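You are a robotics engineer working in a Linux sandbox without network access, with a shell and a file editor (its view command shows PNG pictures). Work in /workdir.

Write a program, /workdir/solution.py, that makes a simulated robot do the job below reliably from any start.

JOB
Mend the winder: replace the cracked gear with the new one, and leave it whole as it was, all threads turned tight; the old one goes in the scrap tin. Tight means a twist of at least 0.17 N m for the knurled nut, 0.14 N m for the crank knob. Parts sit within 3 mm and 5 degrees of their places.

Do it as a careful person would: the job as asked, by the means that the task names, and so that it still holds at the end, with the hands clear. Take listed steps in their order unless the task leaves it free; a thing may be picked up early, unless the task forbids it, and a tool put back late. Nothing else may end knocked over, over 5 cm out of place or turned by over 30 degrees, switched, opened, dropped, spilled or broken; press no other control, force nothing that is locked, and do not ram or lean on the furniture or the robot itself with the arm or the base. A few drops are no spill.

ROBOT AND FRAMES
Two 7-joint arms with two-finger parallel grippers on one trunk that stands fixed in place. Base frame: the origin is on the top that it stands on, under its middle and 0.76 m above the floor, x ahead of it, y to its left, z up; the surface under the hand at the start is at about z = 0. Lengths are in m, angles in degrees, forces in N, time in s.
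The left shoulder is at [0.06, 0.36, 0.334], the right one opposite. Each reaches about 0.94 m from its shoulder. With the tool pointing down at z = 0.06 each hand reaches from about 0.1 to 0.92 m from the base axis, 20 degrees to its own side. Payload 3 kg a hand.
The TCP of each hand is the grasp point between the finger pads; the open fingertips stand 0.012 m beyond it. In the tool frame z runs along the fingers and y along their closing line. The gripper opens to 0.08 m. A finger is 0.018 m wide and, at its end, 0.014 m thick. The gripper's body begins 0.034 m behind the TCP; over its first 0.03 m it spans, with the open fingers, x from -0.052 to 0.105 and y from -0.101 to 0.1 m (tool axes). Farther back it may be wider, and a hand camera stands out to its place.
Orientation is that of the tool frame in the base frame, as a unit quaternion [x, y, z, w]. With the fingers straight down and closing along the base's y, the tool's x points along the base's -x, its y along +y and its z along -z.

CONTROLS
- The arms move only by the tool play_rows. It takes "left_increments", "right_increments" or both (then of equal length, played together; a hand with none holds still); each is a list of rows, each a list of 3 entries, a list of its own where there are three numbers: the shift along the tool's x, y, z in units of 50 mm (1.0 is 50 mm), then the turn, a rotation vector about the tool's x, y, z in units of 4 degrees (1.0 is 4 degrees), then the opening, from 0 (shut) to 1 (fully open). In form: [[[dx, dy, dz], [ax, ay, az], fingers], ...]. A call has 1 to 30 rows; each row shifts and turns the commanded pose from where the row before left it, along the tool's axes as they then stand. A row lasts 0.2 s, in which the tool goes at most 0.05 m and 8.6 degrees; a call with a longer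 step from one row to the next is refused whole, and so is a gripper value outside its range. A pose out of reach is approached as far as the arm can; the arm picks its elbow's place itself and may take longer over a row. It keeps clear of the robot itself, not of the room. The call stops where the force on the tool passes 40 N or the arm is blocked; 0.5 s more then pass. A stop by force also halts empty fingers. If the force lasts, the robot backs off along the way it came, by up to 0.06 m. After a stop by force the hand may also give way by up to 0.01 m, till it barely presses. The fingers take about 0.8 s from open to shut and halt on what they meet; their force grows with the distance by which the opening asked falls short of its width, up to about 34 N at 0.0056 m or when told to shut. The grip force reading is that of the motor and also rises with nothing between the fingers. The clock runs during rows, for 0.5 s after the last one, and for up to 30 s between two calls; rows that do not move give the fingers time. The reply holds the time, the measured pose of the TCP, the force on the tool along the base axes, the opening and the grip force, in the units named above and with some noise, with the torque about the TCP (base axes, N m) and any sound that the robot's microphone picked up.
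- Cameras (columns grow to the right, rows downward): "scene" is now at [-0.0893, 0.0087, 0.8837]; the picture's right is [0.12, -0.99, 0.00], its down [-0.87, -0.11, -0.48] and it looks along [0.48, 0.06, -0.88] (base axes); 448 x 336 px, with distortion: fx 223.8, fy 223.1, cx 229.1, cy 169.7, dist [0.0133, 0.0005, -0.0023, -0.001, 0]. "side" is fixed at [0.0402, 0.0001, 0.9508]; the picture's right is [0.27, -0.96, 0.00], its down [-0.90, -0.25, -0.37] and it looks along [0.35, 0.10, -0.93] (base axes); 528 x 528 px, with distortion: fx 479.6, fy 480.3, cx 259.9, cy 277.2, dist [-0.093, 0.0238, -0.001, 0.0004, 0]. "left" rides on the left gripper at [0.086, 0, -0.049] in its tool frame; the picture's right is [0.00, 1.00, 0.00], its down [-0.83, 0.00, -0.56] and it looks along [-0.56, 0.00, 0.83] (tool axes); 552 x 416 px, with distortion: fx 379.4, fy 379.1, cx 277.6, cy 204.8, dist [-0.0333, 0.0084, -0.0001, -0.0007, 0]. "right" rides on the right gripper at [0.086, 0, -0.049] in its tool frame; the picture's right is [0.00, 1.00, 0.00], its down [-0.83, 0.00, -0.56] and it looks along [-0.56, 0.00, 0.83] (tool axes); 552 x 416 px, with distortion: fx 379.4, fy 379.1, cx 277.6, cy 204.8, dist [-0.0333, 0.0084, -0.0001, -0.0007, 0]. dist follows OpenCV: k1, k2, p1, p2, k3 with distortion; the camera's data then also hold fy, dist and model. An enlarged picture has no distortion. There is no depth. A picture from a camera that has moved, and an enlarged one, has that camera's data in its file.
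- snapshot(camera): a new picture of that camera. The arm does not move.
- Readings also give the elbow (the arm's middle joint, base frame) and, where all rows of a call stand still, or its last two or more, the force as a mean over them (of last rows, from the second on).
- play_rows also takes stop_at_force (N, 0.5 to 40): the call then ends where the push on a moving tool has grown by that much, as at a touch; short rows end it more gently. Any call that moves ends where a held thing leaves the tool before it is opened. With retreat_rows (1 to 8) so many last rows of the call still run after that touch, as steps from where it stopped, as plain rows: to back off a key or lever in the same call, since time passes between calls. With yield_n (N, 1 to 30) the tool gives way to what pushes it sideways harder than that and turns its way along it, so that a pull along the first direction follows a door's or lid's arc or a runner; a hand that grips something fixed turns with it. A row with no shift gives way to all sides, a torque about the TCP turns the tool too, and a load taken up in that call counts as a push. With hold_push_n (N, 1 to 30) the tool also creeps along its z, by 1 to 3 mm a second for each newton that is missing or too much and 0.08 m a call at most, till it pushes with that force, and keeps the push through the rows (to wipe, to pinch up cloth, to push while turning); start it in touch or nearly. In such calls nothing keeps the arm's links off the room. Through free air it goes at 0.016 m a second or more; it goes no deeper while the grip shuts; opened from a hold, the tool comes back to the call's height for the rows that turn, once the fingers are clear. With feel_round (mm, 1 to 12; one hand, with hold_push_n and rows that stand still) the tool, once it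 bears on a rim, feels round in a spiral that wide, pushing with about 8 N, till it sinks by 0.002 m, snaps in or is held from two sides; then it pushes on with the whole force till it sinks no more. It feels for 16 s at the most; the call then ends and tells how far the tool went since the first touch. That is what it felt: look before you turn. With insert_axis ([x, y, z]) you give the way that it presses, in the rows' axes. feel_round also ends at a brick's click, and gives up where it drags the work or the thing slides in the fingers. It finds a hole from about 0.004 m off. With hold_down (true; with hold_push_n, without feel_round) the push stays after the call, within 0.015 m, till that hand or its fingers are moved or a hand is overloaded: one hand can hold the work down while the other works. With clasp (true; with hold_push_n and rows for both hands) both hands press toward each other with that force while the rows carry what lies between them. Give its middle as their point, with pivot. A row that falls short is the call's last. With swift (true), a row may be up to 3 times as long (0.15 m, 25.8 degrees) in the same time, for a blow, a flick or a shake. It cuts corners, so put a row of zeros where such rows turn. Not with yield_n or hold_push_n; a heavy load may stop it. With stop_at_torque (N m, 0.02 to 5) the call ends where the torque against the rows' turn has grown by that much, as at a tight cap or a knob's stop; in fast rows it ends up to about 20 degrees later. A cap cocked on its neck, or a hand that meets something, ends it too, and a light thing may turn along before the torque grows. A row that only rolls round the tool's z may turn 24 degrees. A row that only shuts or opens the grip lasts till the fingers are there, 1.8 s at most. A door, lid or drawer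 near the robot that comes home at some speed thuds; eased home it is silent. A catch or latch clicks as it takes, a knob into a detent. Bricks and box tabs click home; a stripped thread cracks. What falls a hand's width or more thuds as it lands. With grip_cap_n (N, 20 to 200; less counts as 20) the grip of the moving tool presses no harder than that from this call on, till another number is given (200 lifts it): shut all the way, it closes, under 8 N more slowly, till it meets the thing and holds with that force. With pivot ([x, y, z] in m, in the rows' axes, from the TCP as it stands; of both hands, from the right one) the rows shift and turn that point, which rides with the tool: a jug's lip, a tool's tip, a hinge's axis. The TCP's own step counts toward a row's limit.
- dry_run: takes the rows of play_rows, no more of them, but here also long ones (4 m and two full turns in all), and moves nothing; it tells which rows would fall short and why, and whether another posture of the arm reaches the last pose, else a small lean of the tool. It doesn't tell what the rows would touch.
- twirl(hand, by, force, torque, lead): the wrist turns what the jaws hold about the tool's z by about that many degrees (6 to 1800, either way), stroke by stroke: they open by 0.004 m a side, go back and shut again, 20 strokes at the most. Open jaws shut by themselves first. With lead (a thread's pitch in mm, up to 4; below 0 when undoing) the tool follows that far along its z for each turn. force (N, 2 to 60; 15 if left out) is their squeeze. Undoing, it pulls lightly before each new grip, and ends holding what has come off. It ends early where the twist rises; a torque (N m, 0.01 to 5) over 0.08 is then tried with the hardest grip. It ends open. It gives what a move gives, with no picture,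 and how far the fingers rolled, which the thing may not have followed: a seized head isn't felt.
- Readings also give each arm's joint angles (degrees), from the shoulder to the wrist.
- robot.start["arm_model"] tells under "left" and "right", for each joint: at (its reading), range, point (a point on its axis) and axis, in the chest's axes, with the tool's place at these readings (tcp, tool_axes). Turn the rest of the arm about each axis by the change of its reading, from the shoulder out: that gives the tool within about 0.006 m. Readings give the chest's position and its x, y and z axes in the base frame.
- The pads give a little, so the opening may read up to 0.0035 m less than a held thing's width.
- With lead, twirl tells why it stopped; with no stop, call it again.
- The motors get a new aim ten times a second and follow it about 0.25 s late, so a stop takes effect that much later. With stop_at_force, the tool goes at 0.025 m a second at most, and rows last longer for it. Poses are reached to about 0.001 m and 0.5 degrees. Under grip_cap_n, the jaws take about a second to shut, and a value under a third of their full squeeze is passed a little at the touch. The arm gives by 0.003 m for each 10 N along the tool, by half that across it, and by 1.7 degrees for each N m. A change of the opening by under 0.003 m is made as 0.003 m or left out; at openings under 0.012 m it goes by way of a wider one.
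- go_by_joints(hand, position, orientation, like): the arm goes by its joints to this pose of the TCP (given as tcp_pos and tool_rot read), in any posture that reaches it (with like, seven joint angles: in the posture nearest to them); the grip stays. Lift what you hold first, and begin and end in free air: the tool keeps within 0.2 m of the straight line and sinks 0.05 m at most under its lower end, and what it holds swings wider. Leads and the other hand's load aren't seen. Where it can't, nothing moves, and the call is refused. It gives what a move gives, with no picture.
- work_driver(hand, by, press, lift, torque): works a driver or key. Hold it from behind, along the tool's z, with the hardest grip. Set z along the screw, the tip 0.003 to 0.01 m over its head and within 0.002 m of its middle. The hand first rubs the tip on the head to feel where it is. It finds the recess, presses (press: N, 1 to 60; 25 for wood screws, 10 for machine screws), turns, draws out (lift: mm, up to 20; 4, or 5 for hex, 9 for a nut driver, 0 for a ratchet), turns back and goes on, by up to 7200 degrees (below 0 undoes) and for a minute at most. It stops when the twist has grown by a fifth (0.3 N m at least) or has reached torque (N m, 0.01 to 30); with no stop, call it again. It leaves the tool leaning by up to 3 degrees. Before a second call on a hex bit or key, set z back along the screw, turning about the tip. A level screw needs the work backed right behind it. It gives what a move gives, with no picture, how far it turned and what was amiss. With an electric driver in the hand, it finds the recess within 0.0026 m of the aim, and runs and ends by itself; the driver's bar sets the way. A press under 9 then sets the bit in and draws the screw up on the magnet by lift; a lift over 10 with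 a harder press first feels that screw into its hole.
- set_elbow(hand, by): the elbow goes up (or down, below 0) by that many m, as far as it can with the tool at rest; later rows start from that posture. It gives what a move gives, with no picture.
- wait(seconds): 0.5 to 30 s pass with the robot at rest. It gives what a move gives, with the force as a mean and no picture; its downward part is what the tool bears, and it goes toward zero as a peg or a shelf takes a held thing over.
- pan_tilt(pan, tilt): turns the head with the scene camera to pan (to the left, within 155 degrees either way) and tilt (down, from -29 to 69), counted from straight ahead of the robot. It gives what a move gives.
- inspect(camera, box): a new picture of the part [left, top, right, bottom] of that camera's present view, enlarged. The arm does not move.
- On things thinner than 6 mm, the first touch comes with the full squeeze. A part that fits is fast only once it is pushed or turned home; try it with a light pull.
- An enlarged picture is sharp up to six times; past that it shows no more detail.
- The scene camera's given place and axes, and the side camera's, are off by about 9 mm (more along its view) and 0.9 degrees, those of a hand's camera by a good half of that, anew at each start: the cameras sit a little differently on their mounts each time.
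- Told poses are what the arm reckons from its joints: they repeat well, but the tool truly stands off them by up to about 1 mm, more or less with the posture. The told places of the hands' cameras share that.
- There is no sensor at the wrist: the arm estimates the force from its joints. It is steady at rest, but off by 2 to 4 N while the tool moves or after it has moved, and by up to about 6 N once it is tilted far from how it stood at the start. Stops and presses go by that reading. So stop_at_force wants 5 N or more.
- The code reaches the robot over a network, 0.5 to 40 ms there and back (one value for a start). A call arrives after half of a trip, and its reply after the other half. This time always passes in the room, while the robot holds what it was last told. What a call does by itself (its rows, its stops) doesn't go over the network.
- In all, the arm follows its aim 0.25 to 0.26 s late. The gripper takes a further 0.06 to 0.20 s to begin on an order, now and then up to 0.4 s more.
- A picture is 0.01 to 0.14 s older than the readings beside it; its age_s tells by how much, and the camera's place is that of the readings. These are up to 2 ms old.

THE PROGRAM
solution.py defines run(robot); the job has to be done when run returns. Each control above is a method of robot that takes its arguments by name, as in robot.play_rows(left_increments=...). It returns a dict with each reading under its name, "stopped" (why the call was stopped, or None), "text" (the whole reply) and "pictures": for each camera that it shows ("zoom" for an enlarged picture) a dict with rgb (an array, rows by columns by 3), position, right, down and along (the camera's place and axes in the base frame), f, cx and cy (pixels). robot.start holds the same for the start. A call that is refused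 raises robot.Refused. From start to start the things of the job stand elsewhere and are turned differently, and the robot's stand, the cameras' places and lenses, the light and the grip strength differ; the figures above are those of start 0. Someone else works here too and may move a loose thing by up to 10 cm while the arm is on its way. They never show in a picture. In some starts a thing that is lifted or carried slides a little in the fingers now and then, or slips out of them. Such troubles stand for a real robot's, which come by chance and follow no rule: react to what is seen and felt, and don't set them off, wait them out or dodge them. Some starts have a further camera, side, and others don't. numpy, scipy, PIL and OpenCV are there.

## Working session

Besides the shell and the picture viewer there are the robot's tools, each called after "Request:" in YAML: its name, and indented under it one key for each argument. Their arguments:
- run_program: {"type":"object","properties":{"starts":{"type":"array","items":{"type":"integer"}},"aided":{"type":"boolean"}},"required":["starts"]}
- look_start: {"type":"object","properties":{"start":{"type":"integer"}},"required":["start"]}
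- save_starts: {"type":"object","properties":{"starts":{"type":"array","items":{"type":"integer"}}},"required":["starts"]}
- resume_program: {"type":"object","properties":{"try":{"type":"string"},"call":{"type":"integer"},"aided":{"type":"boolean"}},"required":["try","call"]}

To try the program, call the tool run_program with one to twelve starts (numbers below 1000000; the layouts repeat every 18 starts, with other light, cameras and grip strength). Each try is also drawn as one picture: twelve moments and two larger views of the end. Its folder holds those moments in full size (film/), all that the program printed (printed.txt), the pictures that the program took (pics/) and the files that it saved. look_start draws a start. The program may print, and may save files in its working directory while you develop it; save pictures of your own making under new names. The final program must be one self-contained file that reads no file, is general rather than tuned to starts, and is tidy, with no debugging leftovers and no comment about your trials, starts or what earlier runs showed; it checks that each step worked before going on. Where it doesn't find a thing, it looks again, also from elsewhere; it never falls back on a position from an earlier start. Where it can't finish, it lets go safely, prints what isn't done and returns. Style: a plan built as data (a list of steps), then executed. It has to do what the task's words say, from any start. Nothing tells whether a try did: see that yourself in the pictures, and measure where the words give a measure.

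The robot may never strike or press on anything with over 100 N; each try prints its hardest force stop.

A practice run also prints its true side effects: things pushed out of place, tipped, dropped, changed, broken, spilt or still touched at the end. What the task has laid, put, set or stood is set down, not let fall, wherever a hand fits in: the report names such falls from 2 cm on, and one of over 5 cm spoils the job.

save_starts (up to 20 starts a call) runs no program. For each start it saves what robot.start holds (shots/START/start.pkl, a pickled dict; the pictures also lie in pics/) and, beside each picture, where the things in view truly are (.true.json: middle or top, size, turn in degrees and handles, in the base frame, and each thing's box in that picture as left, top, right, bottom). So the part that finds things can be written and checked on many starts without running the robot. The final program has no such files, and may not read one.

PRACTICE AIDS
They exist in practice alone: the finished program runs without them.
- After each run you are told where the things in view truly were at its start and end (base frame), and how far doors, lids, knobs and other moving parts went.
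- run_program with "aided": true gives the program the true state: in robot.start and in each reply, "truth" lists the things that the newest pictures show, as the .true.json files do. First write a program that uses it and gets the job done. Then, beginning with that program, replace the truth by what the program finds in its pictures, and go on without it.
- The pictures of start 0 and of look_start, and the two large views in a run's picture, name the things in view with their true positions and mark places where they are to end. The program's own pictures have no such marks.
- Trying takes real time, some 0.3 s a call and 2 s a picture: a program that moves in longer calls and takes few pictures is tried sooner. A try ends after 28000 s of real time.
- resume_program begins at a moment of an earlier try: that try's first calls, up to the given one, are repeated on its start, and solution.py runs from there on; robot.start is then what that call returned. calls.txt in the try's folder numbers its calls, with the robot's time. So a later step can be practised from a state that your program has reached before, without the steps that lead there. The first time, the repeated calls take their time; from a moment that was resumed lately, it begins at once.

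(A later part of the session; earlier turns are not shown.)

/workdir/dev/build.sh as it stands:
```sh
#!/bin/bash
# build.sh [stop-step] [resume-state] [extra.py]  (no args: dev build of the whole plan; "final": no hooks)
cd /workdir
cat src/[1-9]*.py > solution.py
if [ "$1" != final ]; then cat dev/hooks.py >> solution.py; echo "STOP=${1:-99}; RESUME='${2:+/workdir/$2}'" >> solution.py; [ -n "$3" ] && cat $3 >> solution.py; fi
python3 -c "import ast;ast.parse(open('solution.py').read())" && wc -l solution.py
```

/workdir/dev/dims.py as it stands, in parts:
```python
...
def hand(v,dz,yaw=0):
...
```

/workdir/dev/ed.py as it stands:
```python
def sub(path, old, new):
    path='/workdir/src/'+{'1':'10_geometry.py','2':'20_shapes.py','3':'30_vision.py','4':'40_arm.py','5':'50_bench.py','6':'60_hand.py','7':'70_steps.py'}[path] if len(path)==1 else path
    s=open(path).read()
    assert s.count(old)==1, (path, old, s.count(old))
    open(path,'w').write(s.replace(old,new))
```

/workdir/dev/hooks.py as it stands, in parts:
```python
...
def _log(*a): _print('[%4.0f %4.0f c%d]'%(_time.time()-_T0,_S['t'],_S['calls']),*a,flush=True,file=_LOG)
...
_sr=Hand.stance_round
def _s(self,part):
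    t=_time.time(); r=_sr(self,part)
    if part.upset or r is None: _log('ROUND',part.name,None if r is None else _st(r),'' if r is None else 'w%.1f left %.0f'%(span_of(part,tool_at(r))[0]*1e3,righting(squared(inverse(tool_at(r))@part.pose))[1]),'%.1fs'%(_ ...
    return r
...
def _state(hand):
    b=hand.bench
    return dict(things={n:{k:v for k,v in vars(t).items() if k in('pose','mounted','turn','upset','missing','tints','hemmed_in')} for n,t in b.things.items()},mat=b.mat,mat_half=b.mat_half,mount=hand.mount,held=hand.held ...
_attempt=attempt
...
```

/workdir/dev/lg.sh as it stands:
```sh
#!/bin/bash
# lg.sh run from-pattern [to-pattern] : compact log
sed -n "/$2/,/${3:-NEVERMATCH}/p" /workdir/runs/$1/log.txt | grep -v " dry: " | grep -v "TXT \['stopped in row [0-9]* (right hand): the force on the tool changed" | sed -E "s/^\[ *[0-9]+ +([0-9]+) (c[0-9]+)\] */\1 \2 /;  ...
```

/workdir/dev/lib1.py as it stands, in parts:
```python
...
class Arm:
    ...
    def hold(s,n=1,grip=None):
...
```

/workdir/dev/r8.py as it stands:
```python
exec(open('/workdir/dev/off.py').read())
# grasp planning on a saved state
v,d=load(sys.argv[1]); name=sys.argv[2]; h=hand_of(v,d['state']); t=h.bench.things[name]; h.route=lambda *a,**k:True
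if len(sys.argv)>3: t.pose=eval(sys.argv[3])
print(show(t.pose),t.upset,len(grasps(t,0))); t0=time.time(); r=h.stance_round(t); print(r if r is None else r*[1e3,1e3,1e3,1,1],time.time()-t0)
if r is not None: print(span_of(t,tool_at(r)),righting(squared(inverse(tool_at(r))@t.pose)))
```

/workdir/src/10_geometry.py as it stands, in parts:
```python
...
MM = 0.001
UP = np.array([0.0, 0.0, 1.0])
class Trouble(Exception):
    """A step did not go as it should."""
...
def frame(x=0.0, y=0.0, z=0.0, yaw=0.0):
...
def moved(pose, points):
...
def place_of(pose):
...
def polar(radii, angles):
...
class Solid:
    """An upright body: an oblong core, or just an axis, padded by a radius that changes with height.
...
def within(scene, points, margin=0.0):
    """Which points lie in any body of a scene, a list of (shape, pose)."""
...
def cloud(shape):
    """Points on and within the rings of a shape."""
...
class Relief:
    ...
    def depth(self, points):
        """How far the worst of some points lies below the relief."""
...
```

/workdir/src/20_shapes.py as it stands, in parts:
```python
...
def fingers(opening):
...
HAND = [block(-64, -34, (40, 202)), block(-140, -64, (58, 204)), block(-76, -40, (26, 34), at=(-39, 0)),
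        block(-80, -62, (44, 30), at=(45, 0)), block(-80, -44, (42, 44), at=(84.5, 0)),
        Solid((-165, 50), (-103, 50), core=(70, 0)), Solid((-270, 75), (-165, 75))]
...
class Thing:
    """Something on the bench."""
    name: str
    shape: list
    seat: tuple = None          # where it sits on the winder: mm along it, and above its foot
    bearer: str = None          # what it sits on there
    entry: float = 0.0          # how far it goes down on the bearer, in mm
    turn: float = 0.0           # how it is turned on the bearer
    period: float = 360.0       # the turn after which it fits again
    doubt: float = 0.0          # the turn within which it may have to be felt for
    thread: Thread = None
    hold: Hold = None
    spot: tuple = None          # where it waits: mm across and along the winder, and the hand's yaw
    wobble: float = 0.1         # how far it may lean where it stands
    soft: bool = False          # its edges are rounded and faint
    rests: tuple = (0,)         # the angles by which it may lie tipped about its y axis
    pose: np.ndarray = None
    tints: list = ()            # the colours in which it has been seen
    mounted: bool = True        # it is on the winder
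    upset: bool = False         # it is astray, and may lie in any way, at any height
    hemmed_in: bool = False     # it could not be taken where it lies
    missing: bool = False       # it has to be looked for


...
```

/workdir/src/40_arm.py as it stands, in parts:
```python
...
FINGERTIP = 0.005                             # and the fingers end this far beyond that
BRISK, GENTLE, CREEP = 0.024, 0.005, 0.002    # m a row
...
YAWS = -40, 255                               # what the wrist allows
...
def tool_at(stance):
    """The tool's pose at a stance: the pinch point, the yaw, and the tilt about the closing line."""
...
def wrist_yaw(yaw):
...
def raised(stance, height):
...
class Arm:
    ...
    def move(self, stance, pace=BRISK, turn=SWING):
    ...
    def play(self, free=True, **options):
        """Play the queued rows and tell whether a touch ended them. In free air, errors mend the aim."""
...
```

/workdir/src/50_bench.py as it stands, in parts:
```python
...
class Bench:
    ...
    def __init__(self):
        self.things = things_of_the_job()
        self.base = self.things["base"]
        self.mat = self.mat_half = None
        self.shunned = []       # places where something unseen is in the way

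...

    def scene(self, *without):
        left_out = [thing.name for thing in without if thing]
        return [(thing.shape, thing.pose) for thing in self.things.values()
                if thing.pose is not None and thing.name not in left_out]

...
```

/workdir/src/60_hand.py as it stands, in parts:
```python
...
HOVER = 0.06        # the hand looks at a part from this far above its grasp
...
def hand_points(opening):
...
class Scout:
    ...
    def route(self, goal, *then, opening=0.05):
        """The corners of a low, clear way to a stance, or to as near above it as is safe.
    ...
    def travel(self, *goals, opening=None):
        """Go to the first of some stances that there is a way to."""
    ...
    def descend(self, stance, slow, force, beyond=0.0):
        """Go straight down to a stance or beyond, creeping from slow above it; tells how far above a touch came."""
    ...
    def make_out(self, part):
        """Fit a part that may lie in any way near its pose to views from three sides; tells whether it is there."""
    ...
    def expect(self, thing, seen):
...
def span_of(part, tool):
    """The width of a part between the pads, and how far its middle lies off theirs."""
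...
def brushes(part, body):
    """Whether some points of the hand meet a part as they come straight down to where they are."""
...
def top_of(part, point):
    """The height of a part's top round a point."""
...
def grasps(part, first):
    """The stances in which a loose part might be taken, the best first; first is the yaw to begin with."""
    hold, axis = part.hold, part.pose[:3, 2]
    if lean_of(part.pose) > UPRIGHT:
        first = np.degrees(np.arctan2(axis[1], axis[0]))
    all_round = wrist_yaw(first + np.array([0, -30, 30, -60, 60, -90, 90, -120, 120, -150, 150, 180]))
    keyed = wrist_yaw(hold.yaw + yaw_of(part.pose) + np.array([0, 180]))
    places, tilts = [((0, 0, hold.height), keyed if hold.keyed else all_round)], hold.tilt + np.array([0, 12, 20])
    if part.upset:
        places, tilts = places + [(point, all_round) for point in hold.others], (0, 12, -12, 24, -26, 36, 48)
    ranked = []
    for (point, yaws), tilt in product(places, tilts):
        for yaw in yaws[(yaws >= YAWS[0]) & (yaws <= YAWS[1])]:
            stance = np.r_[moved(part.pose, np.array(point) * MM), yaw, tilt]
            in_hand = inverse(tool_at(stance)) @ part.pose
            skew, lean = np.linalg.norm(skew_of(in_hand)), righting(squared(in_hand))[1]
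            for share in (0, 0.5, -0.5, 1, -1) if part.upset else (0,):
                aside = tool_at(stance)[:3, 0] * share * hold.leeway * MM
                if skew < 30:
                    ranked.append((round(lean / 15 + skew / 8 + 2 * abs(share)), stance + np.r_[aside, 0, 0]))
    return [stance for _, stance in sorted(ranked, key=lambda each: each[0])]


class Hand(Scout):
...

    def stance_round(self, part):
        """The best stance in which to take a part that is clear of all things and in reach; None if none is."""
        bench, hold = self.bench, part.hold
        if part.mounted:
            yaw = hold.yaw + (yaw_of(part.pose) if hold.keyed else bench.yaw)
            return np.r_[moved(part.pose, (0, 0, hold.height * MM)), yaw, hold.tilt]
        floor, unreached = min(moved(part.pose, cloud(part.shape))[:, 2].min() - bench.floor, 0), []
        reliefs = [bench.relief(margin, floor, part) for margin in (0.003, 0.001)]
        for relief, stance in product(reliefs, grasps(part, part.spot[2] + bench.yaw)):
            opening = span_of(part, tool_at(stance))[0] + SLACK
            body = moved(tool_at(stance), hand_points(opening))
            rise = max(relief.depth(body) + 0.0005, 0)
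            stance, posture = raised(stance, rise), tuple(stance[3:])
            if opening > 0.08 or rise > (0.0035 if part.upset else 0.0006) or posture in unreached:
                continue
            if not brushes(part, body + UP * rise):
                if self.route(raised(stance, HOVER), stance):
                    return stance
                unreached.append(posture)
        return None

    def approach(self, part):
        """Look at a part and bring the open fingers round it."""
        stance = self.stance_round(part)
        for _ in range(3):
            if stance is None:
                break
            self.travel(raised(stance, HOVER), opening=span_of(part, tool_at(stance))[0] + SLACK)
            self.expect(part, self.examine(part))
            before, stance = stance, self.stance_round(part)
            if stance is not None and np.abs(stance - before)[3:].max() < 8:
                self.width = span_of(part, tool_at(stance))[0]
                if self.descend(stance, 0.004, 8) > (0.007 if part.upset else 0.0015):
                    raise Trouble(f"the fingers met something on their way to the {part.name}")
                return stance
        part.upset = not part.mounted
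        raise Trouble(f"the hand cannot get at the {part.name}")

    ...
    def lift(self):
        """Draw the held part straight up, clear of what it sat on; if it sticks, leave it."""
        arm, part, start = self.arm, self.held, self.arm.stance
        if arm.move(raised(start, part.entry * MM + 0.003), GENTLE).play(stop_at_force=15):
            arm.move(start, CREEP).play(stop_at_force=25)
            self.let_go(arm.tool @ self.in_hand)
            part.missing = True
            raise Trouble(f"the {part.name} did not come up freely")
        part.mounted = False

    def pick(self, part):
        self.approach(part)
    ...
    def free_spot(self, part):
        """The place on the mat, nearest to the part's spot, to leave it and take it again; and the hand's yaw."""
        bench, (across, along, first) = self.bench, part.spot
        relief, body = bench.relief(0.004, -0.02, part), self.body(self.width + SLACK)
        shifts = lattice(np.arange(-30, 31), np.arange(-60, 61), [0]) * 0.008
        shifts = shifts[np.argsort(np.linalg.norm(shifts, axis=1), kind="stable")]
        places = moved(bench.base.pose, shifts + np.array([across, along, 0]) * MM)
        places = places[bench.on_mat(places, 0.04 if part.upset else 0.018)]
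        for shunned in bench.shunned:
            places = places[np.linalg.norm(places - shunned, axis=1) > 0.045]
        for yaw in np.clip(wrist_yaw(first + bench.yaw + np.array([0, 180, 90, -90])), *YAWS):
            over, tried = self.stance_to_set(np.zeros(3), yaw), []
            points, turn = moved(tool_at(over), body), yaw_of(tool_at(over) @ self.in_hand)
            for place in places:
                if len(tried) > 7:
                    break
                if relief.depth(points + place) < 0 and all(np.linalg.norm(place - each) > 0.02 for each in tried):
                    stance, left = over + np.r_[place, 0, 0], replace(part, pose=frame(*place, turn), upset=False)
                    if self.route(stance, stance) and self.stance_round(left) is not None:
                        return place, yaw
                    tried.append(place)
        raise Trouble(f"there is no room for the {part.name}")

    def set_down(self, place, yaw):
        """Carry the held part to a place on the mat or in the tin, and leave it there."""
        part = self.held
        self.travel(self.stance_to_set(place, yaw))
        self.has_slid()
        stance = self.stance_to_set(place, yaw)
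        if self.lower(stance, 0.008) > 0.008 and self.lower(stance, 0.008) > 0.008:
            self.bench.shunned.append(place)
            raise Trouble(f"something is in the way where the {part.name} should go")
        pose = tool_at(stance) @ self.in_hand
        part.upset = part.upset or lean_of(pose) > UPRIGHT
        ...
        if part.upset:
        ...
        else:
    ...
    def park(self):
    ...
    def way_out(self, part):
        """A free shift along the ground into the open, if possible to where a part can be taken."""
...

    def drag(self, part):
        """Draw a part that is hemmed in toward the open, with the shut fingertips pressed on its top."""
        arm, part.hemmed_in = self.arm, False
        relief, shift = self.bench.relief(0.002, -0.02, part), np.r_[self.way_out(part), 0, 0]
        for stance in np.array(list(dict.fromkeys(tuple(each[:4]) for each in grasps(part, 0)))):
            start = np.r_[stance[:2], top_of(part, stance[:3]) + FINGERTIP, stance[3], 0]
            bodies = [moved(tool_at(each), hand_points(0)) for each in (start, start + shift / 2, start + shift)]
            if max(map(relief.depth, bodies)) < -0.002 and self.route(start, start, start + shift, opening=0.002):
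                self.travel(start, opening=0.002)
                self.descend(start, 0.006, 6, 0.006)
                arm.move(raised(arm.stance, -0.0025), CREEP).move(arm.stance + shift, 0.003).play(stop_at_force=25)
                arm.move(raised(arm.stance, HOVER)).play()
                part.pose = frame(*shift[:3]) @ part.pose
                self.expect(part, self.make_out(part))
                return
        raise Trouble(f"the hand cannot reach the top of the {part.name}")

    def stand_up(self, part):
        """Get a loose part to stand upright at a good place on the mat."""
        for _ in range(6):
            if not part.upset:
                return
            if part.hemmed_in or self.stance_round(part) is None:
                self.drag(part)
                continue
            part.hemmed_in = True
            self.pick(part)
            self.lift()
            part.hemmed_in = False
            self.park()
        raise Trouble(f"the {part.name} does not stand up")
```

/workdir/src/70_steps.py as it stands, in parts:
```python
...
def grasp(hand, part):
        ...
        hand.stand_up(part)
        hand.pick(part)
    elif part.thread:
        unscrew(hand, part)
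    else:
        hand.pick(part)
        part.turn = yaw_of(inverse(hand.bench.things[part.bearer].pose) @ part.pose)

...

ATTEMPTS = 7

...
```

```bash
cd /workdir && cat > /tmp/e6.py <<'EOF'
exec(open('/workdir/dev/ed.py').read())
sub('2','    hemmed_in: bool = False     # it could not be taken where it lies\n','    misses: tuple = ()          # the stances in which the hand has failed to take it\n')
sub('5','self.shunned = []       # places where something unseen is in the way','self.shunned = []       # a scene of the spaces in which no part is to be left')
sub('5','''    def scene(self, *without):''','''    def loose(self):
        return [thing for thing in self.things.values() if thing.hold and not thing.mounted and thing.pose is not None]

    def scene(self, *without):''')
sub('6','aside = tool_at(stance)[:3, 0] * share * hold.leeway * MM','aside = polar(share * hold.leeway * MM, yaw)')
sub('6','stance + np.r_[aside, 0, 0]))','stance + np.r_[aside, 0, 0, 0]))')
sub('6','''    return [stance for _, stance in sorted(ranked, key=lambda each: each[0])]
''','''    return [stance for _, stance in sorted(ranked, key=lambda each: each[0])
            if not any((np.abs(stance - miss) < [0.007, 0.007, 0.007, 20, 20]).all() for miss in part.misses)]
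''')
sub('6','def stance_round(self, part):','def stance_round(self, part, *without):')
sub('6','bench.relief(margin, floor, part) for margin','bench.relief(margin, floor, part, *without) for margin')
sub('6','''            if not brushes(part, body + UP * rise):
''','''            if span_of(part, tool_at(raised(stance, 0.002)))[0] > 0.006 and not brushes(part, body + UP * rise):
''')
sub('6','''                self.width = span_of(part, tool_at(stance))[0]
                if self.descend''','''                self.width = span_of(part, tool_at(stance))[0]
                if part.upset:
                    part.misses += (stance,)
                if self.descend''')
sub('6','''        part.mounted = False

    def pick''','''        part.mounted, part.misses = False, ()

    def pick''')
sub('6','''        for shunned in bench.shunned:
            places = places[np.linalg.norm(places - shunned, axis=1) > 0.045]
''','')
sub('6','''                if relief.depth(points + place) < 0 and all(np.linalg.norm(place - each) > 0.02 for each in tried):
                    stance, left = over + np.r_[place, 0, 0], replace(part, pose=frame(*place, turn), upset=False)
''','''                if relief.depth(points + place) > 0 or any(np.linalg.norm(place - each) < 0.02 for each in tried):
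                    continue
                stance, left = over + np.r_[place, 0, 0], replace(part, pose=frame(*place, turn), upset=False)
                if not within(bench.shunned, moved(left.pose, cloud(part.shape)), 0.008).any():
''')
sub('6','self.bench.shunned.append(place)','self.bench.shunned.append(([Solid((0, 22), (50, 22))], frame(*place)))')
s=open('/workdir/src/60_hand.py').read()
i=s.index('    def drag(self, part):')
s=s[:i]+'''    def drag(self, part):
        """Draw a part that is hemmed in toward the open, with the shut fingertips pressed on its top."""
        arm, relief, shift = self.arm, self.bench.relief(0.002, -0.02, part), self.way_out(part)
        points = moved(part.pose, np.array([(0, 0, part.hold.height), *part.hold.others]) * MM)
        for lead, point, yaw in product((0, 0.008), points, wrist_yaw(np.arange(0, 360, 15))):
            start = np.r_[point[:2] + shift[:2] / np.linalg.norm(shift) * lead, top_of(part, point) + FINGERTIP, yaw, 0]
            path = [start + np.r_[shift * share, 0, 0] for share in (0, 0.5, 1)]
            clear = all(relief.depth(moved(tool_at(each), hand_points(0))) < -0.002 for each in path)
            if clear and YAWS[0] < yaw < YAWS[1] and self.route(start, *path, opening=0.002):
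                self.travel(start, opening=0.002)
                self.descend(start, 0.006, 6, 0.006)
                pressed = raised(arm.stance, -0.0025)
                arm.move(pressed, CREEP).move(pressed + path[-1] - start, 0.003).play(stop_at_force=25)
                arm.move(raised(arm.stance, HOVER)).play()
                part.pose, part.misses = frame(*shift) @ part.pose, ()
                self.expect(part, self.make_out(part))
                return
        raise Trouble(f"the hand cannot reach the top of the {part.name}")

    def make_room(self, part):
        """Move a loose part that keeps the hand from another out of the way; failing that, drag the other out."""
        for other in self.bench.loose():
            if other is part or np.linalg.norm(place_of(other.pose) - place_of(part.pose)) > 0.2:
                continue
            stance = self.stance_round(part, other)
            if stance is not None and self.stance_round(other) is not None:
                self.bench.shunned.append((HAND + fingers(0.06), tool_at(stance)))
                self.shift(other)
                self.bench.shunned.pop()
                return
        self.drag(part)

    def shift(self, part):
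        """Pick a loose part up and park it afresh."""
        self.pick(part)
        self.lift()
        self.park()

    def stand_up(self, part):
        """Get a loose part to stand upright at a good place on the mat."""
        if part.misses:
            self.expect(part, self.make_out(part))
        if len(part.misses) > 2:
            self.drag(part)
        for _ in range(8):
            if not part.upset:
                return
            if self.stance_round(part) is None:
                self.make_room(part)
            else:
                self.shift(part)
        raise Trouble(f"the {part.name} does not stand up")
'''
open('/workdir/src/60_hand.py','w').write(s)
sub('7','''    hand.pick(part)
    if abs(arm.stance[4] - part.hold.tilt) > 3:
        hand.lift()
        hand.park()
        hand.pick(part)
''','''    hand.pick(part)
    if abs(arm.stance[4] - part.hold.tilt) > 3:
        hand.lift()
        hand.park()
        hand.pick(part)
''')
sub('7','ATTEMPTS = 7','ATTEMPTS = 10')
h=open('/workdir/dev/hooks.py').read()
h=h.replace("'hemmed_in'","'misses'").replace("def _s(self,part):\n    t=_time.time(); r=_sr(self,part)\n    if part.upset or r is None:","def _s(self,part,*w):\n    t=_time.time(); r=_sr(self,part,*w)\n    if (part.upset or r is None) and _sys._getframe(1).f_code.co_name in('approach','stand_up','make_room'):").replace("_log('ROUND',part.name,","_log('ROUND',part.name,*[o.name for o in w],")
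open('/workdir/dev/hooks.py','w').write(h)
EOF
python3 /tmp/e6.py && python3 dev/r8.py runs/028_start2/001_left_stud.pkl "left nut"; dev/build.sh -2 'dev/st/*/state_*.pkl'; W=200 dev/lg.sh 026_start10 "005_hand" "STEP 8" | grep -v 'TXT \|ROUND crank None\|^[0-9]* c[0-9]* play [0-9]* at' | head -30
```

```text
[424.2 181.8   7.1] y0.0 l0.0 False 30
None 0.20025396347045898
1974 solution.py
437 c215 005_hand_crank sup 0.96 shift [0.01 -0.1 0.07] turn [-0.01 0.31 0.] TRUE [0.447, 0.087, 0.055] y90.0 t90 [0.032, 0.077]
437 c215 firm crank
440 c216 play 12 sf6 at [464.9 95.9 21.2 90.1 2.9] e [0.5 0.2 2.5 0.2 -0.3] F [1.6 -1.8 3.5] Mz 0.04 op 0.0083 45.1 J [48. 1. -38.]
454 c226 006_out2_crank OK [(87, 0.82), (87, 0.82), (70, 0.2), (81, 0.14)] [471.6 63. 24.8] y-104.3 l88.0 mid [447.61 86.52 24.86] U TRUE [0.447, 0.087, 0.022] y90.0 t88 [0.0, 0.043]
454 c227 ROUND crank [435.2 115.7 18.8 0.1 12.] w20.5 left 50
454 c228 ROUND crank [435.2 115.7 18.8 0.1 12.] w20.5 left 50
485 c232 007_crank OK sup [0.99] [472.5 62.8 23.7] y-105.2 l88.1 d [1.1 0. -0.9] y-0.9 l0.1 base d [-0. 0. 0.] y-0.0 TRUE [0.447, 0.087, 0.022] y90.0 t88 [0.0, 0.043]
485 c233 ROUND crank [436.1 115.6 18.4 0.1 12.] w20.5 left 50
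489 c234 play 15 sf8 at [435.8 115.6 18.8 0.2 12.1] e [-0.3 -0. 0.3 0.1 0.1] F [1. 0.3 0.2] Mz 0.12 op 0.0312 0.1 J [56. -6. 35.]
490 c235 play 1 cap200 at [435.8 115.6 18.7 0.2 12.] e [-0.3 -0. 0.2 0.1 0.] F [0.9 0.2 0.5] Mz 0.11 op 0.0191 45.0 J [56. -6. 35.]
490 c236 008_hand_crank sup 0.95 shift [-0.35 0.23 0.34] turn [0.36 -0.01 0.44] TRUE [0.447, 0.087, 0.022] y90.0 t88 [0.0, 0.043]
492 c237 play 6 sf15 at [435.9 115.7 45.6 0.2 12.1] e [-0.2 0.1 0.1 0.1 0.1] F [0.8 -0.7 -1.3] Mz -0.07 op 0.0191 44.8 J [56. -7. 35.]
504 c303 009_hand_crank sup 0.90 shift [0.03 -0.01 0.02] turn [0.05 -0.08 0.24] TRUE [0.247, 0.067, 0.065] y-176.0 t50 [0.033, 0.096]
504 c303 firm crank
508 c304 play 13 sf6 at [217.7 56.5 36.1 89.8 49.9] e [-0.2 0.3 0.6 -0.1 -0.1] F [1.6 0.2 1.3] Mz 0.02 op 0.0191 45.3 J [72. 3. -7.]
522 c314 010_out2_crank OK [(87, 0.79), (89, 0.42), (40, 0.21), (74, 0.2)] [273.8 77.1 25.1] y-18.0 l87.9 mid [249.2 55.13 25.06] U TRUE [0.249, 0.054, 0.022] y177.0 t88 [0.0, 0.043]
522 c315 ROUND crank [219. 44. 18.9 86.6 -26.] w20.0 left 12
522 c316 ROUND crank [219. 44. 18.9 86.6 -26.] w20.0 left 12
549 c319 011_crank OK sup [0.99] [274.1 77.3 23.8] y-22.0 l87.4 d [1.3 0.1 -0.3] y-0.7 l0.4 base d [-0. 0. 0.] y-0.0 TRUE [0.249, 0.054, 0.022] y177.0 t88 [0.0, 0.043]
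549 c320 ROUND crank [219.2 44.1 18.5 86.7 -26.] w20.0 left 11
553 c321 play 15 sf8 at [219.2 44. 18.9 86.6 -26.2] e [-0.1 -0.2 0.5 -0. -0.2] F [1.1 0.7 1.4] Mz 0.28 op 0.0306 0.0 J [66. 6. -160.]
554 c322 play 1 cap200 at [219.2 43.8 18.6 86.6 -26.2] e [-0.1 -0.4 0.2 -0. -0.2] F [1.1 0.6 1.3] Mz 0.28 op 0.0191 45.2 J [66. 6. -160.]
554 c323 012_hand_crank sup 0.97 shift [-0.49 0.26 -0.31] turn [0.28 0.68 -0.13] TRUE [0.249, 0.054, 0.022] y177.0 t88 [0.0, 0.043]
556 c324 play 6 sf15 at [219. 43.8 45.7 86.7 -25.8] e [-0.3 -0.3 0.2 0. 0.2] F [3.1 -0.1 0.2] Mz 0.23 op 0.0191 45.1 J [63. 10. -155.]
563 c330 013_hand_crank sup 0.98 shift [0.05 -0.07 -0.] turn [-0.03 -0.3 0.14] TRUE [0.342, -0.096, 0.064] y98.0 t11 [0.037, 0.092]
563 c330 firm crank
567 c331 play 13 sf6 at [336.8 -66.6 44.1 -0.3 50.1] e [0.4 0.7 1.8 -0.1 0.1] F [2.3 1.9 -1.] Mz 0.23 op 0.0191 44.9 J [-9. 42. 36.]
580 c341 014_out2_crank OK [(2, 0.8), (2, 0.8), (114, 0.3), (94, 0.28)] [350.8 -119. 9.4] y-169.0 l2.0 mid [348.33 -95.06 32.32] U TRUE [0.346, -0.094, 0.032] y101.0 t2 [0.006, 0.057]
580 c341 === STEP 8 take off right nut
```

```bash
cd /workdir && python3 - <<'EOF'
exec(open('/workdir/dev/ed.py').read())
sub('6','                self.bench.shunned.pop()\n','')
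EOF
dev/build.sh -2 'dev/st/*/state_*.pkl'
```

```text
1973 solution.py
```

Request:
resume_program:
  try: "023_start4"
  call: 499
  aided: true

```text
start 4: the program ran to its end; ended at 1278 s after 107 calls; force stops 0; side effects: none; picture: runs/029_start4/film.png
truly, at the start (base frame, m): large gear middle [0.305, 0.13, 0.047], turned -90.0 degrees; new gear middle [0.245, -0.07, 0.018], turned -90.0 degrees; bridge plate middle [0.305, 0.18, 0.051], turned -90.0 degrees; crank middle [0.305, 0.105, 0.081], turned -90.0 degrees; winding cone middle [0.305, 0.244, 0.105], turned -90.0 degrees; knurled nut middle [0.305, 0.312, 0.062], turned -90.0 degrees; knurled nut middle [0.305, 0.048, 0.062], turned -90.0 degrees; crank knob middle [0.305, 0.13, 0.08], turned -90.0 degrees; cracked gear middle [0.305, 0.201, 0.034], turned -90.0 degrees; scrap tin top [0.395, -0.095, 0.012], turned -90.0 degrees; bottle cap middle [0.609, 0.555, 0.185], turned -78.0 degrees; water bottle middle [0.609, 0.555, 0.094], turned -78.0 degrees; butterfly ornament middle [0.795, 0.403, 0.295], turned -90.0 degrees; crumpled tissue middle [0.568, 0.471, 0.008], its own corners [[0.56, 0.495, 0.0], [0.55, 0.459, 0.0], [0.575, 0.451, 0.0], [0.591, 0.487, 0.0]], 56% lying open; tub lid middle [0.7, 0.63, 0.115], turned -86.0 degrees; clip jaw middle [0.788, 0.113, 0.346], turned to 1.9 degrees (shut -18.0, open 28.0)
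truly, at the end (base frame, m): small gear middle [0.304, 0.244, 0.047], turned -90.0 degrees; new gear middle [0.304, 0.201, 0.034], turned -89.0 degrees; bridge plate middle [0.304, 0.181, 0.051], turned -90.0 degrees; crank middle [0.413, 0.097, 0.032], turned 179.0 degrees; winding cone middle [0.435, 0.294, 0.056], turned -70.0 degrees; knurled nut middle [0.304, 0.312, 0.068], turned -173.0 degrees; knurled nut middle [0.423, 0.008, 0.014], turned -92.0 degrees; cracked gear middle [0.397, -0.094, 0.022], turned -90.0 degrees; scrap tin top [0.395, -0.095, 0.012], turned -90.0 degrees; winder base middle [0.304, 0.18, 0.068], turned -90.0 degrees; work board middle [0.325, 0.18, 0.004], turned -90.0 degrees; crumpled tissue middle [0.568, 0.471, 0.008], its own corners [[0.56, 0.495, 0.0], [0.55, 0.459, 0.0], [0.575, 0.451, 0.0], [0.591, 0.487, 0.0]], 56% lying open; bottle cap middle [0.609, 0.555, 0.185], turned -78.0 degrees; winder leaflet middle [0.627, 0.149, 0.133], turned -88.0 degrees; handwritten list middle [0.344, 0.677, 0.0], its own corners [[0.217, 0.692, 0.0], [0.288, 0.562, 0.0], [0.472, 0.663, 0.0], [0.401, 0.792, 0.0]], 100% lying open; water bottle middle [0.609, 0.555, 0.094], turned -78.0 degrees
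truly, parts that move: clip jaw turns from -18 (shut) to 28 (open) degrees: 1.9 at the start, 1.9 to 1.9 on the way, 1.9 at the end
put on plate: the hand cannot get at the plate
```

Request:
resume_program:
  try: "023_start2"
  call: 335
  aided: true

```text
start 2: the program ran to its end; ended at 895 s after 126 calls; force stops 0; side effects: ww base was pushed out of place; picture: runs/030_start2/film.png
truly, at the start (base frame, m): large gear middle [0.355, 0.08, 0.047], turned -90.0 degrees; new gear middle [0.295, -0.12, 0.018], turned -90.0 degrees; bridge plate middle [0.355, 0.13, 0.051], turned -90.0 degrees; crank middle [0.355, 0.055, 0.081], turned -90.0 degrees; winding cone middle [0.355, 0.194, 0.105], turned -90.0 degrees; knurled nut middle [0.355, 0.262, 0.062], turned -90.0 degrees; knurled nut middle [0.355, -0.002, 0.062], turned -90.0 degrees; crank knob middle [0.355, 0.08, 0.08], turned -90.0 degrees; cracked gear middle [0.355, 0.151, 0.034], turned -90.0 degrees; scrap tin top [0.445, -0.145, 0.012], turned -90.0 degrees; adapter plug middle [0.827, -0.225, 0.279], turned -90.0 degrees; string loop middle [0.848, -0.067, 0.439]; adapter cord middle [0.829, -0.221, 0.23]; wide cable plug middle [0.777, -0.208, 0.124], turned -90.0 degrees; clip jaw middle [0.838, 0.063, 0.346], turned to 1.9 degrees (shut -18.0, open 28.0); adapter switch middle [0.821, -0.202, 0.16], slid to -0.0 (shut 0.0, open 0.002)
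truly, at the end (base frame, m): large gear middle [0.203, 0.183, 0.046], turned -157.0 degrees; small gear middle [0.307, 0.229, 0.047], turned -159.0 degrees; new gear middle [0.268, 0.211, 0.034], turned -156.0 degrees; bridge plate middle [0.249, 0.203, 0.051], turned -156.0 degrees; crank middle [0.502, 0.048, 0.032], turned 23.0 degrees; winding cone middle [0.5, 0.254, 0.056], turned -70.0 degrees; knurled nut middle [0.485, 0.11, 0.014], turned -107.0 degrees; knurled nut middle [0.465, -0.042, 0.014], turned -93.0 degrees; crank knob middle [0.5, -0.042, 0.018], turned -94.0 degrees; cracked gear middle [0.446, -0.145, 0.022], turned -78.0 degrees; scrap tin top [0.445, -0.145, 0.012], turned -90.0 degrees; work board middle [0.375, 0.13, 0.004], turned -90.0 degrees; winder base middle [0.248, 0.203, 0.068], turned -156.0 degrees; winder leaflet middle [0.653, 0.072, 0.133], turned -91.0 degrees; bottle cap middle [0.659, 0.505, 0.185], turned -78.0 degrees; scrap tin middle [0.445, -0.145, 0.019], turned -90.0 degrees
truly, parts that move: clip jaw turns from -18 (shut) to 28 (open) degrees: 1.9 at the start, 1.9 to 1.9 on the way, 1.9 at the end; adapter switch slides from 0 (shut) to 2 (open) mm: -0 at the start, -0 to -0 on the way, -0 at the end
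put on left nut: the hand cannot get at the left nut
put on left nut: the arm fell short
put on left nut: the arm fell short
put on left nut: the arm fell short
put on left nut: the arm fell short
put on left nut: the left stud is not to be seen where it should be
put on left nut: the winder is nowhere to be seen
put on left nut: the winder is nowhere to be seen
put on left nut: the winder is nowhere to be seen
put on left nut: the winder is nowhere to be seen
```

```bash
cd /workdir && W=230 dev/lg.sh 030_start2 "RESUME" | grep -v "TXT \['stops so" | sed -n '1,60p' | cut -c1-230
```

```text
0 c0 RESUME /workdir/dev/st/023_start2/state_14.pkl
0 c335 === STEP 14 put on left nut
743 c338 play 31 at [354.7 262.3 123. 15.1 -11.7] e [0.5 0.2 -0.3 -0. 0.3] F [-2.4 -2.1 -1.9] Mz 0.03 op 0.0796 0.0 J [58. 9. 67.]
743 c339 001_left_stud OK sup [0.75, 1.0] [354.2 262.2 45.2] y0.2 d [0. 0.2 -0.] y-0.0 base d [0.1 0.2 -0.1] y-0.0
743 c339 ROUND left nut None
743 c339 PRINT put on left nut: the hand cannot get at the left nut
747 c340 play 13 sf15 at [354.2 262.6 183.6 15.1 -11.7] e [0. 0.5 0.3 -0. 0.3] F [-0.8 -2. -3.1] Mz 0.0 op 0.0796 0.1 J [57. 11. 65.]
747 c340 ROUND left nut None
747 c340 ROUND left nut crank None
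747 c341 ROUND left nut cone [427.2 181.8 15.3 0.2 12.] w24.5 left 0
754 c345 play 10 at [485.4 245.4 138.4 20.1 0.1] e [0.2 0.1 -0. -0. 0.1] F [-1.5 -2.9 -0.8] Mz 0.01 op 0.0477 0.1 J [45. 14. 41.]
754 c346 002_cone OK sup [0.87] [484.8 245.5 7.4] y19.9 d [-0.3 0.3 0.] y-0.0 base d [0. 0. -0.] y-0.0 TRUE [0.485, 0.245, 0.056] y-70.0 t0 [0.008, 0.103]
758 c348 play 16 sf8 at [485.2 245.8 78.9 20.1 0.] e [0.4 0.3 0.5 -0. 0.] F [-0.8 -2.4 1.3] Mz 0.06 op 0.0477 0.0 J [46. 13. 41.]
760 c349 play 1 cap200 at [485.1 245.8 78.7 20.2 0.1] e [0.3 0.2 0.3 0. 0.1] F [-0.9 -2.2 1.3] Mz 0.06 op 0.0354 35.2 J [46. 13. 41.]
760 c350 003_hand_cone sup 0.95 shift [-0.29 0.07 0.69] turn [0.17 0.14 -0.] TRUE [0.485, 0.245, 0.056] y-70.0 t0 [0.008, 0.103]
761 c351 play 4 sf15 at [485. 245.3 94.6 20.1 0.1] e [0.2 -0.3 0.2 -0. 0.1] F [0.6 0.2 -3.8] Mz 0.07 op 0.0354 35.4 J [46. 13. 41.]
763 c355 play 5 at [500.7 253.7 108.3 20.2 0.1] e [-0.1 0.2 -0. 0. 0.] F [0.4 -2.5 0.4] Mz -0.05 op 0.0354 35.6 J [46. 13. 40.]
763 c356 004_hand_cone sup 0.97 shift [0.02 0.02 -0.04] turn [0.04 0.03 -0.] TRUE [0.5, 0.253, 0.085] y-70.0 t0 [0.038, 0.133]
763 c356 firm cone
767 c357 play 13 sf6 at [500.9 253.9 78.7 20.1 0.1] e [0.1 0.4 4.4 -0. -0.] F [-1.1 -2.9 0.] Mz 0.13 op 0.0354 35.5 J [46. 12. 40.]
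768 c358 play 5 at [500.8 253.6 138.5 20.1 0.] e [-0.1 -0.3 -0.2 -0. -0.1] F [-1.8 -1.1 0.2] Mz -0.02 op 0.0475 0.1 J [46. 13. 40.]
768 c359 005_cone OK sup [0.89] [500.8 254.1 7.1] y19.9 d [0.6 0.6 0.] y-0.0 base d [0. 0. -0.] y-0.0 TRUE [0.501, 0.254, 0.056] y-70.0 t0 [0.008, 0.103]
768 c360 ROUND left nut [427.2 181.8 15.3 0.2 12.] w24.5 left 0
768 c361 ROUND left nut [427.2 181.8 15.3 0.2 12.] w24.5 left 0
772 c363 play 9 at [426.8 181.5 75.3 0.2 12.1] e [-0.3 -0.3 -0.1 0.1 0.1] F [0.5 -0.7 0.1] Mz 0.08 op 0.0354 0.0 J [41. 15. 52.]
772 c364 006_left_nut OK sup [0.98] [424. 181.7 6.8] y0.0 l0.1 d [-0.2 -0.1 -0.3] y0.0 l0.1 base d [0. 0. -0.] y-0.0 TRUE [0.424, 0.182, 0.014] y-125.0 t180 [0.008, 0.02]
772 c365 ROUND left nut [427. 181.7 15. 0.2 12.] w24.5 left 0
776 c366 play 15 sf8 at [426.9 181.6 15.4 0.2 12.1] e [-0. -0.1 0.3 0.1 0.1] F [-2.4 -2.5 1.9] Mz -0.09 op 0.0354 0.1 J [42. 14. 52.]
777 c367 play 1 cap200 at [427.1 181.5 15.4 0.2 12.1] e [0.2 -0.2 0.3 0.1 0.1] F [-1.1 -2.6 0.6] Mz -0.06 op 0.024 36.1 J [42. 14. 52.]
777 c368 007_hand_left_nut sup 0.71 shift [0.16 -0.18 0.41] turn [0.06 0.1 -0.01] TRUE [0.424, 0.181, 0.014] y-125.0 t180 [0.008, 0.02]
778 c369 play 3 sf15 at [426.9 181.7 28.7 0.2 12.1] e [-0. -0. -0.4 0.1 0.1] F [-0.3 -3. -2.5] Mz -0.07 op 0.024 35.9 J [42. 14. 52.]
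782 c373 play 12 at [455.9 109.9 45.5 0.3 11.9] e [-0.2 -0.2 -0.1 0.1 -0.2] F [0.5 -1.4 -0.1] Mz -0.03 op 0.024 35.9 J [36. 13. 46.]
782 c374 008_hand_left_nut sup 0.97 shift [0. -0.06 -0.01] turn [-0.02 -0.04 0.] TRUE [0.453, 0.11, 0.044] y-125.0 t180 [0.038, 0.05]
782 c374 firm left nut
785 c375 play 12 sf6 at [456.2 110.6 15.3 0.3 11.9] e [0.1 0.5 3.7 0.1 -0.2] F [-0.9 -1.9 0.5] Mz 0.02 op 0.024 35.9 J [36. 12. 46.]
787 c376 play 5 at [455.9 109.1 75.2 0.2 12.1] e [-0.2 -1.4 -0.1 -0. 0.1] F [0.3 -1.8 0.] Mz -0.08 op 0.035 0.0 J [35. 14. 46.]
788 c378 play 4 at [453.1 110.1 79.1 -0.2 0.] e [0.3 -0.1 0.2 -0.2 0.] F [-1. -1.2 0.9] Mz -0.04 op 0.0801 0.1 J [42. 8. 55.]
792 c381 play 16 at [452.4 109.5 78.7 105.1 -0.3] e [-0.5 -0.7 -0.2 0.1 -0.3] F [-1. -1. -0.1] Mz -0.05 op 0.0801 0.2 J [23. 28. -38.]
796 c384 play 16 at [452.9 110.1 78.7 209.8 0.1] e [0.1 -0.1 -0.2 -0.2 0.1] F [-2. 0.3 -1.6] Mz -0.04 op 0.0801 0.0 J [8. 45. -132.]
796 c385 009_out2_left_nut OK [(0, 0.9), (0, 0.9), (57, 0.31)] [453.2 110.6 7.6] y-0.1 l0.1 mid [453.25 110.6 13.56] U TRUE [0.453, 0.11, 0.014] y-125.0 t180 [0.008, 0.02]
811 c387 play 30 at [354.4 262.7 124.2 14.8 -11.9] e [0.2 0.4 0.8 -0.4 0.1] F [-3.2 -2. -1.1] Mz -0.04 op 0.0801 0.1 J [63. 4. 65.]
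811 c388 010_left_stud OK sup [0.76, 0.94] [354.3 261.9 45.1] y0.2 d [0.1 -0.4 -0.] y-0.0 base d [0.2 -0.3 -0.1] y-0.0
816 c391 play 19 at [453.9 110.2 74.8 -29.8 0.1] e [0.6 -0.4 -0.4 0.1 0.1] F [1.1 -0.8 -1.] Mz 0.02 op 0.0356 0.0 J [50. 0. 80.]
816 c392 011_left_nut OK sup [0.97] [453.3 110.1 7.] y-0.1 d [0.1 -0.5 0.] y0.0 base d [-0. 0. 0.] y-0.0 TRUE [0.453, 0.11, 0.014] y-125.0 t180 [0.008, 0.02]
820 c394 play 15 sf8 at [453.3 109.9 15.2 -29.7 -0.1] e [-0. -0.2 -0. 0.2 -0.1] F [-1. -0.2 2.1] Mz 0.02 op 0.0356 0.0 J [50. 0. 80.]
821 c395 play 1 cap200 at [453.3 109.9 15.2 -29.7 -0.1] e [-0. -0.2 -0. 0.2 -0.1] F [-0.9 -0.6 2.4] Mz 0.02 op 0.024 36.1 J [50. 0. 80.]
821 c396 012_hand_left_nut sup 0.96 shift [-0.22 -0.12 -0.02] turn [-0.13 -0.13 -0.] TRUE [0.453, 0.11, 0.014] y-125.0 t180 [0.008, 0.02]
822 c397 play 3 sf15 at [453.5 110.1 29.6 -29.7 -0.1] e [0.2 -0. 0.4 0.2 -0.1] F [-1.2 -2.5 -2.8] Mz -0.15 op 0.024 36.3 J [50. 0. 80.]
824 c401 play 8 at [485.1 109.8 45.3 0.2 -0.1] e [-0. -0. 0.2 0.1 -0.1] F [-2.7 -1.6 -1.6] Mz 0.03 op 0.024 36.0 J [42. 6. 52.]
824 c402 013_hand_left_nut sup 0.96 shift [0.07 -0.03 -0.04] turn [-0.01 0.03 0.] TRUE [0.485, 0.11, 0.044] y-95.0 t180 [0.038, 0.05]
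824 c402 firm left nut
828 c403 play 12 sf6 at [485.1 110.4 15.4 0.2 -0.1] e [-0. 0.6 4.3 0.1 -0.1] F [-1.3 -1.3 1.3] Mz 0.05 op 0.024 36.1 J [43. 5. 52.]
829 c404 play 5 at [485.3 110. 75.5 0.2 -0.2] e [0.2 -0.4 0.1 0. -0.1] F [-0.8 0.1 -3.3] Mz 0.01 op 0.0361 0.0 J [42. 6. 51.]
829 c405 014_left_nut OK sup [0.91] [485.8 110.4 6.9] y29.7 d [0.8 0. 0.] y0.0 base d [-0. 0. 0.] y-0.0 TRUE [0.485, 0.11, 0.014] y-95.0 t180 [0.008, 0.02]
831 c408 play 3 at [486.1 110.4 75.3 0.2 -0.2] e [0.4 -0. 0.2 0.1 -0.2] F [-0.7 -1.1 -1.1] Mz 0.11 op 0.0361 0.0 J [42. 6. 52.]
831 c409 015_left_nut OK sup [0.91] [485.2 110.3 6.9] y29.7 d [-0.5 0.2 0.] y0.0 base d [-0. 0. 0.] y-0.0 TRUE [0.485, 0.11, 0.014] y-95.0 t180 [0.008, 0.02]
835 c411 play 15 sf8 at [484.9 110.4 15.2 -0.1 0.1] e [-0.3 0.1 0.1 -0.3 0.1] F [0.9 -0.8 0.5] Mz 0.0 op 0.0361 0.0 J [43. 5. 52.]
836 c412 play 1 cap200 at [484.9 110.5 15.2 -0.1 0.1] e [-0.3 0.2 0.1 -0.3 0.1] F [0.8 -0.5 0.6] Mz 0.0 op 0.024 35.9 J [43. 5. 52.]
836 c413 016_hand_left_nut sup 0.93 shift [-0.25 0.12 0.11] turn [0.2 -0.18 -0.] TRUE [0.485, 0.11, 0.014] y-95.0 t180 [0.008, 0.02]
837 c414 play 3 sf15 at [485.6 110.1 28.5 -0.1 0.1] e [0.4 -0.2 -0.6 -0.3 0.1] F [-1.1 -0.9 -1.5] Mz -0.11 op 0.024 36.0 J [43. 5. 52.]
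```

```bash
cd /workdir && W=260 dev/lg.sh 030_start2 "c414" | grep -v "TXT \['stops so" | sed -n '2,26p' | cut -c1-260; grep " dry: " runs/030_start2/log.txt | cut -c1-220 | head -8
```

```text
842 c416 play 19 at [353.4 262.2 114. 15.2 0.2] e [-0.6 0.4 -0.1 -0.1 0.1] F [-1.5 -1.1 0.] Mz 0.02 op 0.024 36.5 J [54. 12. 55.]
842 c417 017_hand_left_nut sup 0.96 shift [0.12 -0.04 -0.09] turn [0.1 -0.05 -0.] TRUE [0.353, 0.262, 0.113] y-80.0 t180 [0.107, 0.119]
842 c417 firm left nut
844 c420 play 10 sf8 at [354.1 262. 94.2 15.3 -0.5] e [0.1 0.2 15.8 -0. -0.6] F [-2.2 -0.4 0.4] Mz 0.02 op 0.024 36.1 J [55. 11. 56.]
845 c421 play 3 at [353.7 261.7 94.1 70. 0.6] e [-0.4 0.1 -0.1 -0.3 0.5] F [-0.8 -1. -2.5] Mz -0.04 op 0.024 36.1 J [46. 22. 6.]
847 c422 play 14 sf6 at [354. 261.6 71.7 70.2 0.5] e [-0.1 -0. 12.3 -0.1 0.4] F [-1.3 -0.7 -1.7] Mz -0.07 op 0.024 36.4 J [47. 21. 6.]
854 c423 play 29 at [353.7 261.7 70.7 70.4 0.7] e [-0.4 0.2 0.2 0.2 0.3] F [-1.4 -1.5 -1.4] Mz -0.03 op 0.024 35.6 J [47. 20. 6.]
856 c424 play 8 sf6 at [354.1 261.7 63.3 70.4 0.2] e [-0.1 0.1 3.9 0.1 0.1] F [-0.4 -0.6 -0.3] Mz 0.12 op 0.024 35.8 J [47. 20. 6.]
857 c425 play 5 at [356. 254.3 65.1 -35.9 -0.] e [1.9 -7.4 3.1 4. -0.2] F [4.4 -14.7 7.8] Mz 2.53 op 0.024 35.8 J [64. 1. 100.]
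857 c425 PRINT put on left nut: the arm fell short
859 c426 play 3 at [356.1 254.4 64.7 -35.9 0.2] e [0.1 0.1 -0.4 0. 0.2] F [4.6 -14. 7.5] Mz 2.54 op 0.0238 35.7 J [64. 1. 100.]
860 c427 play 3 sf15 at [354.1 252.6 73.2 -35.8 -1.4] e [-1.9 -1.7 -5.9 0.1 -1.4] F [5.5 -11.1 -3.4] Mz 2.34 op 0.0238 36.1 J [65. -1. 101.]
860 c427 PRINT put on left nut: the arm fell short
861 c428 play 3 at [353.9 252.8 73.3 -35.6 -1.1] e [-0.2 0.2 0.1 0.1 0.3] F [5.1 -10.4 -3.3] Mz 2.37 op 0.0238 36.5 J [65. -0. 101.]
862 c429 play 3 sf15 at [351.7 251.9 81.5 -36.3 -0.8] e [-2.5 -0.7 -5.7 -0.5 0.6] F [2. -8.5 -13.3] Mz 2.15 op 0.0238 35.7 J [65. -1. 101.]
862 c429 PRINT put on left nut: the arm fell short
863 c430 play 3 at [351.6 252. 81.6 -36.3 -0.7] e [-0.1 0.1 0.1 0. 0.] F [1.7 -8.6 -13.2] Mz 2.14 op 0.0238 36.1 J [65. -0. 101.]
864 c431 play 3 sf15 at [348.8 250.3 92.7 -37.4 -1.2] e [-2.9 -1.5 -2.8 -1.2 -0.4] F [-5.3 -8.5 -16.4] Mz 1.35 op 0.0238 36.2 J [66. -1. 103.]
869 c435 play 18 at [480.2 114. 48.6 -2.8 -1.9] e [-4.6 4. 3.4 -3. -2.] F [0.2 -1.5 -0.9] Mz 0.11 op 0.0235 35.9 J [45. 3. 52.]
869 c435 PRINT put on left nut: the arm fell short
870 c436 play 3 at [480.3 113.9 48.6 -2.8 -1.9] e [0.1 -0.1 0. 0. 0.] F [0.2 -1.8 -0.8] Mz 0.1 op 0.0235 36.1 J [45. 3. 52.]
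871 c437 play 3 sf15 at [480.4 113.6 62.6 -2.7 -2.2] e [0.2 -0.4 -0. 0. -0.3] F [-1.5 -1.7 -1.7] Mz 0.04 op 0.0235 36.2 J [48. 1. 54.]
872 c441 play 4 at [485.2 109.5 46. 0. -0.] e [0.5 -0.5 0.7 -0.2 -0.1] F [0.2 -1.1 -2.1] Mz 0.11 op 0.0235 36.4 J [45. 2. 49.]
872 c442 018_hand_left_nut sup 0.97 shift [3.51 -1.98 -0.38] turn [-1.05 -2.13 0.01] TRUE [0.489, 0.109, 0.045] y-107.0 t177 [0.038, 0.051]
872 c442 SLID left nut
```

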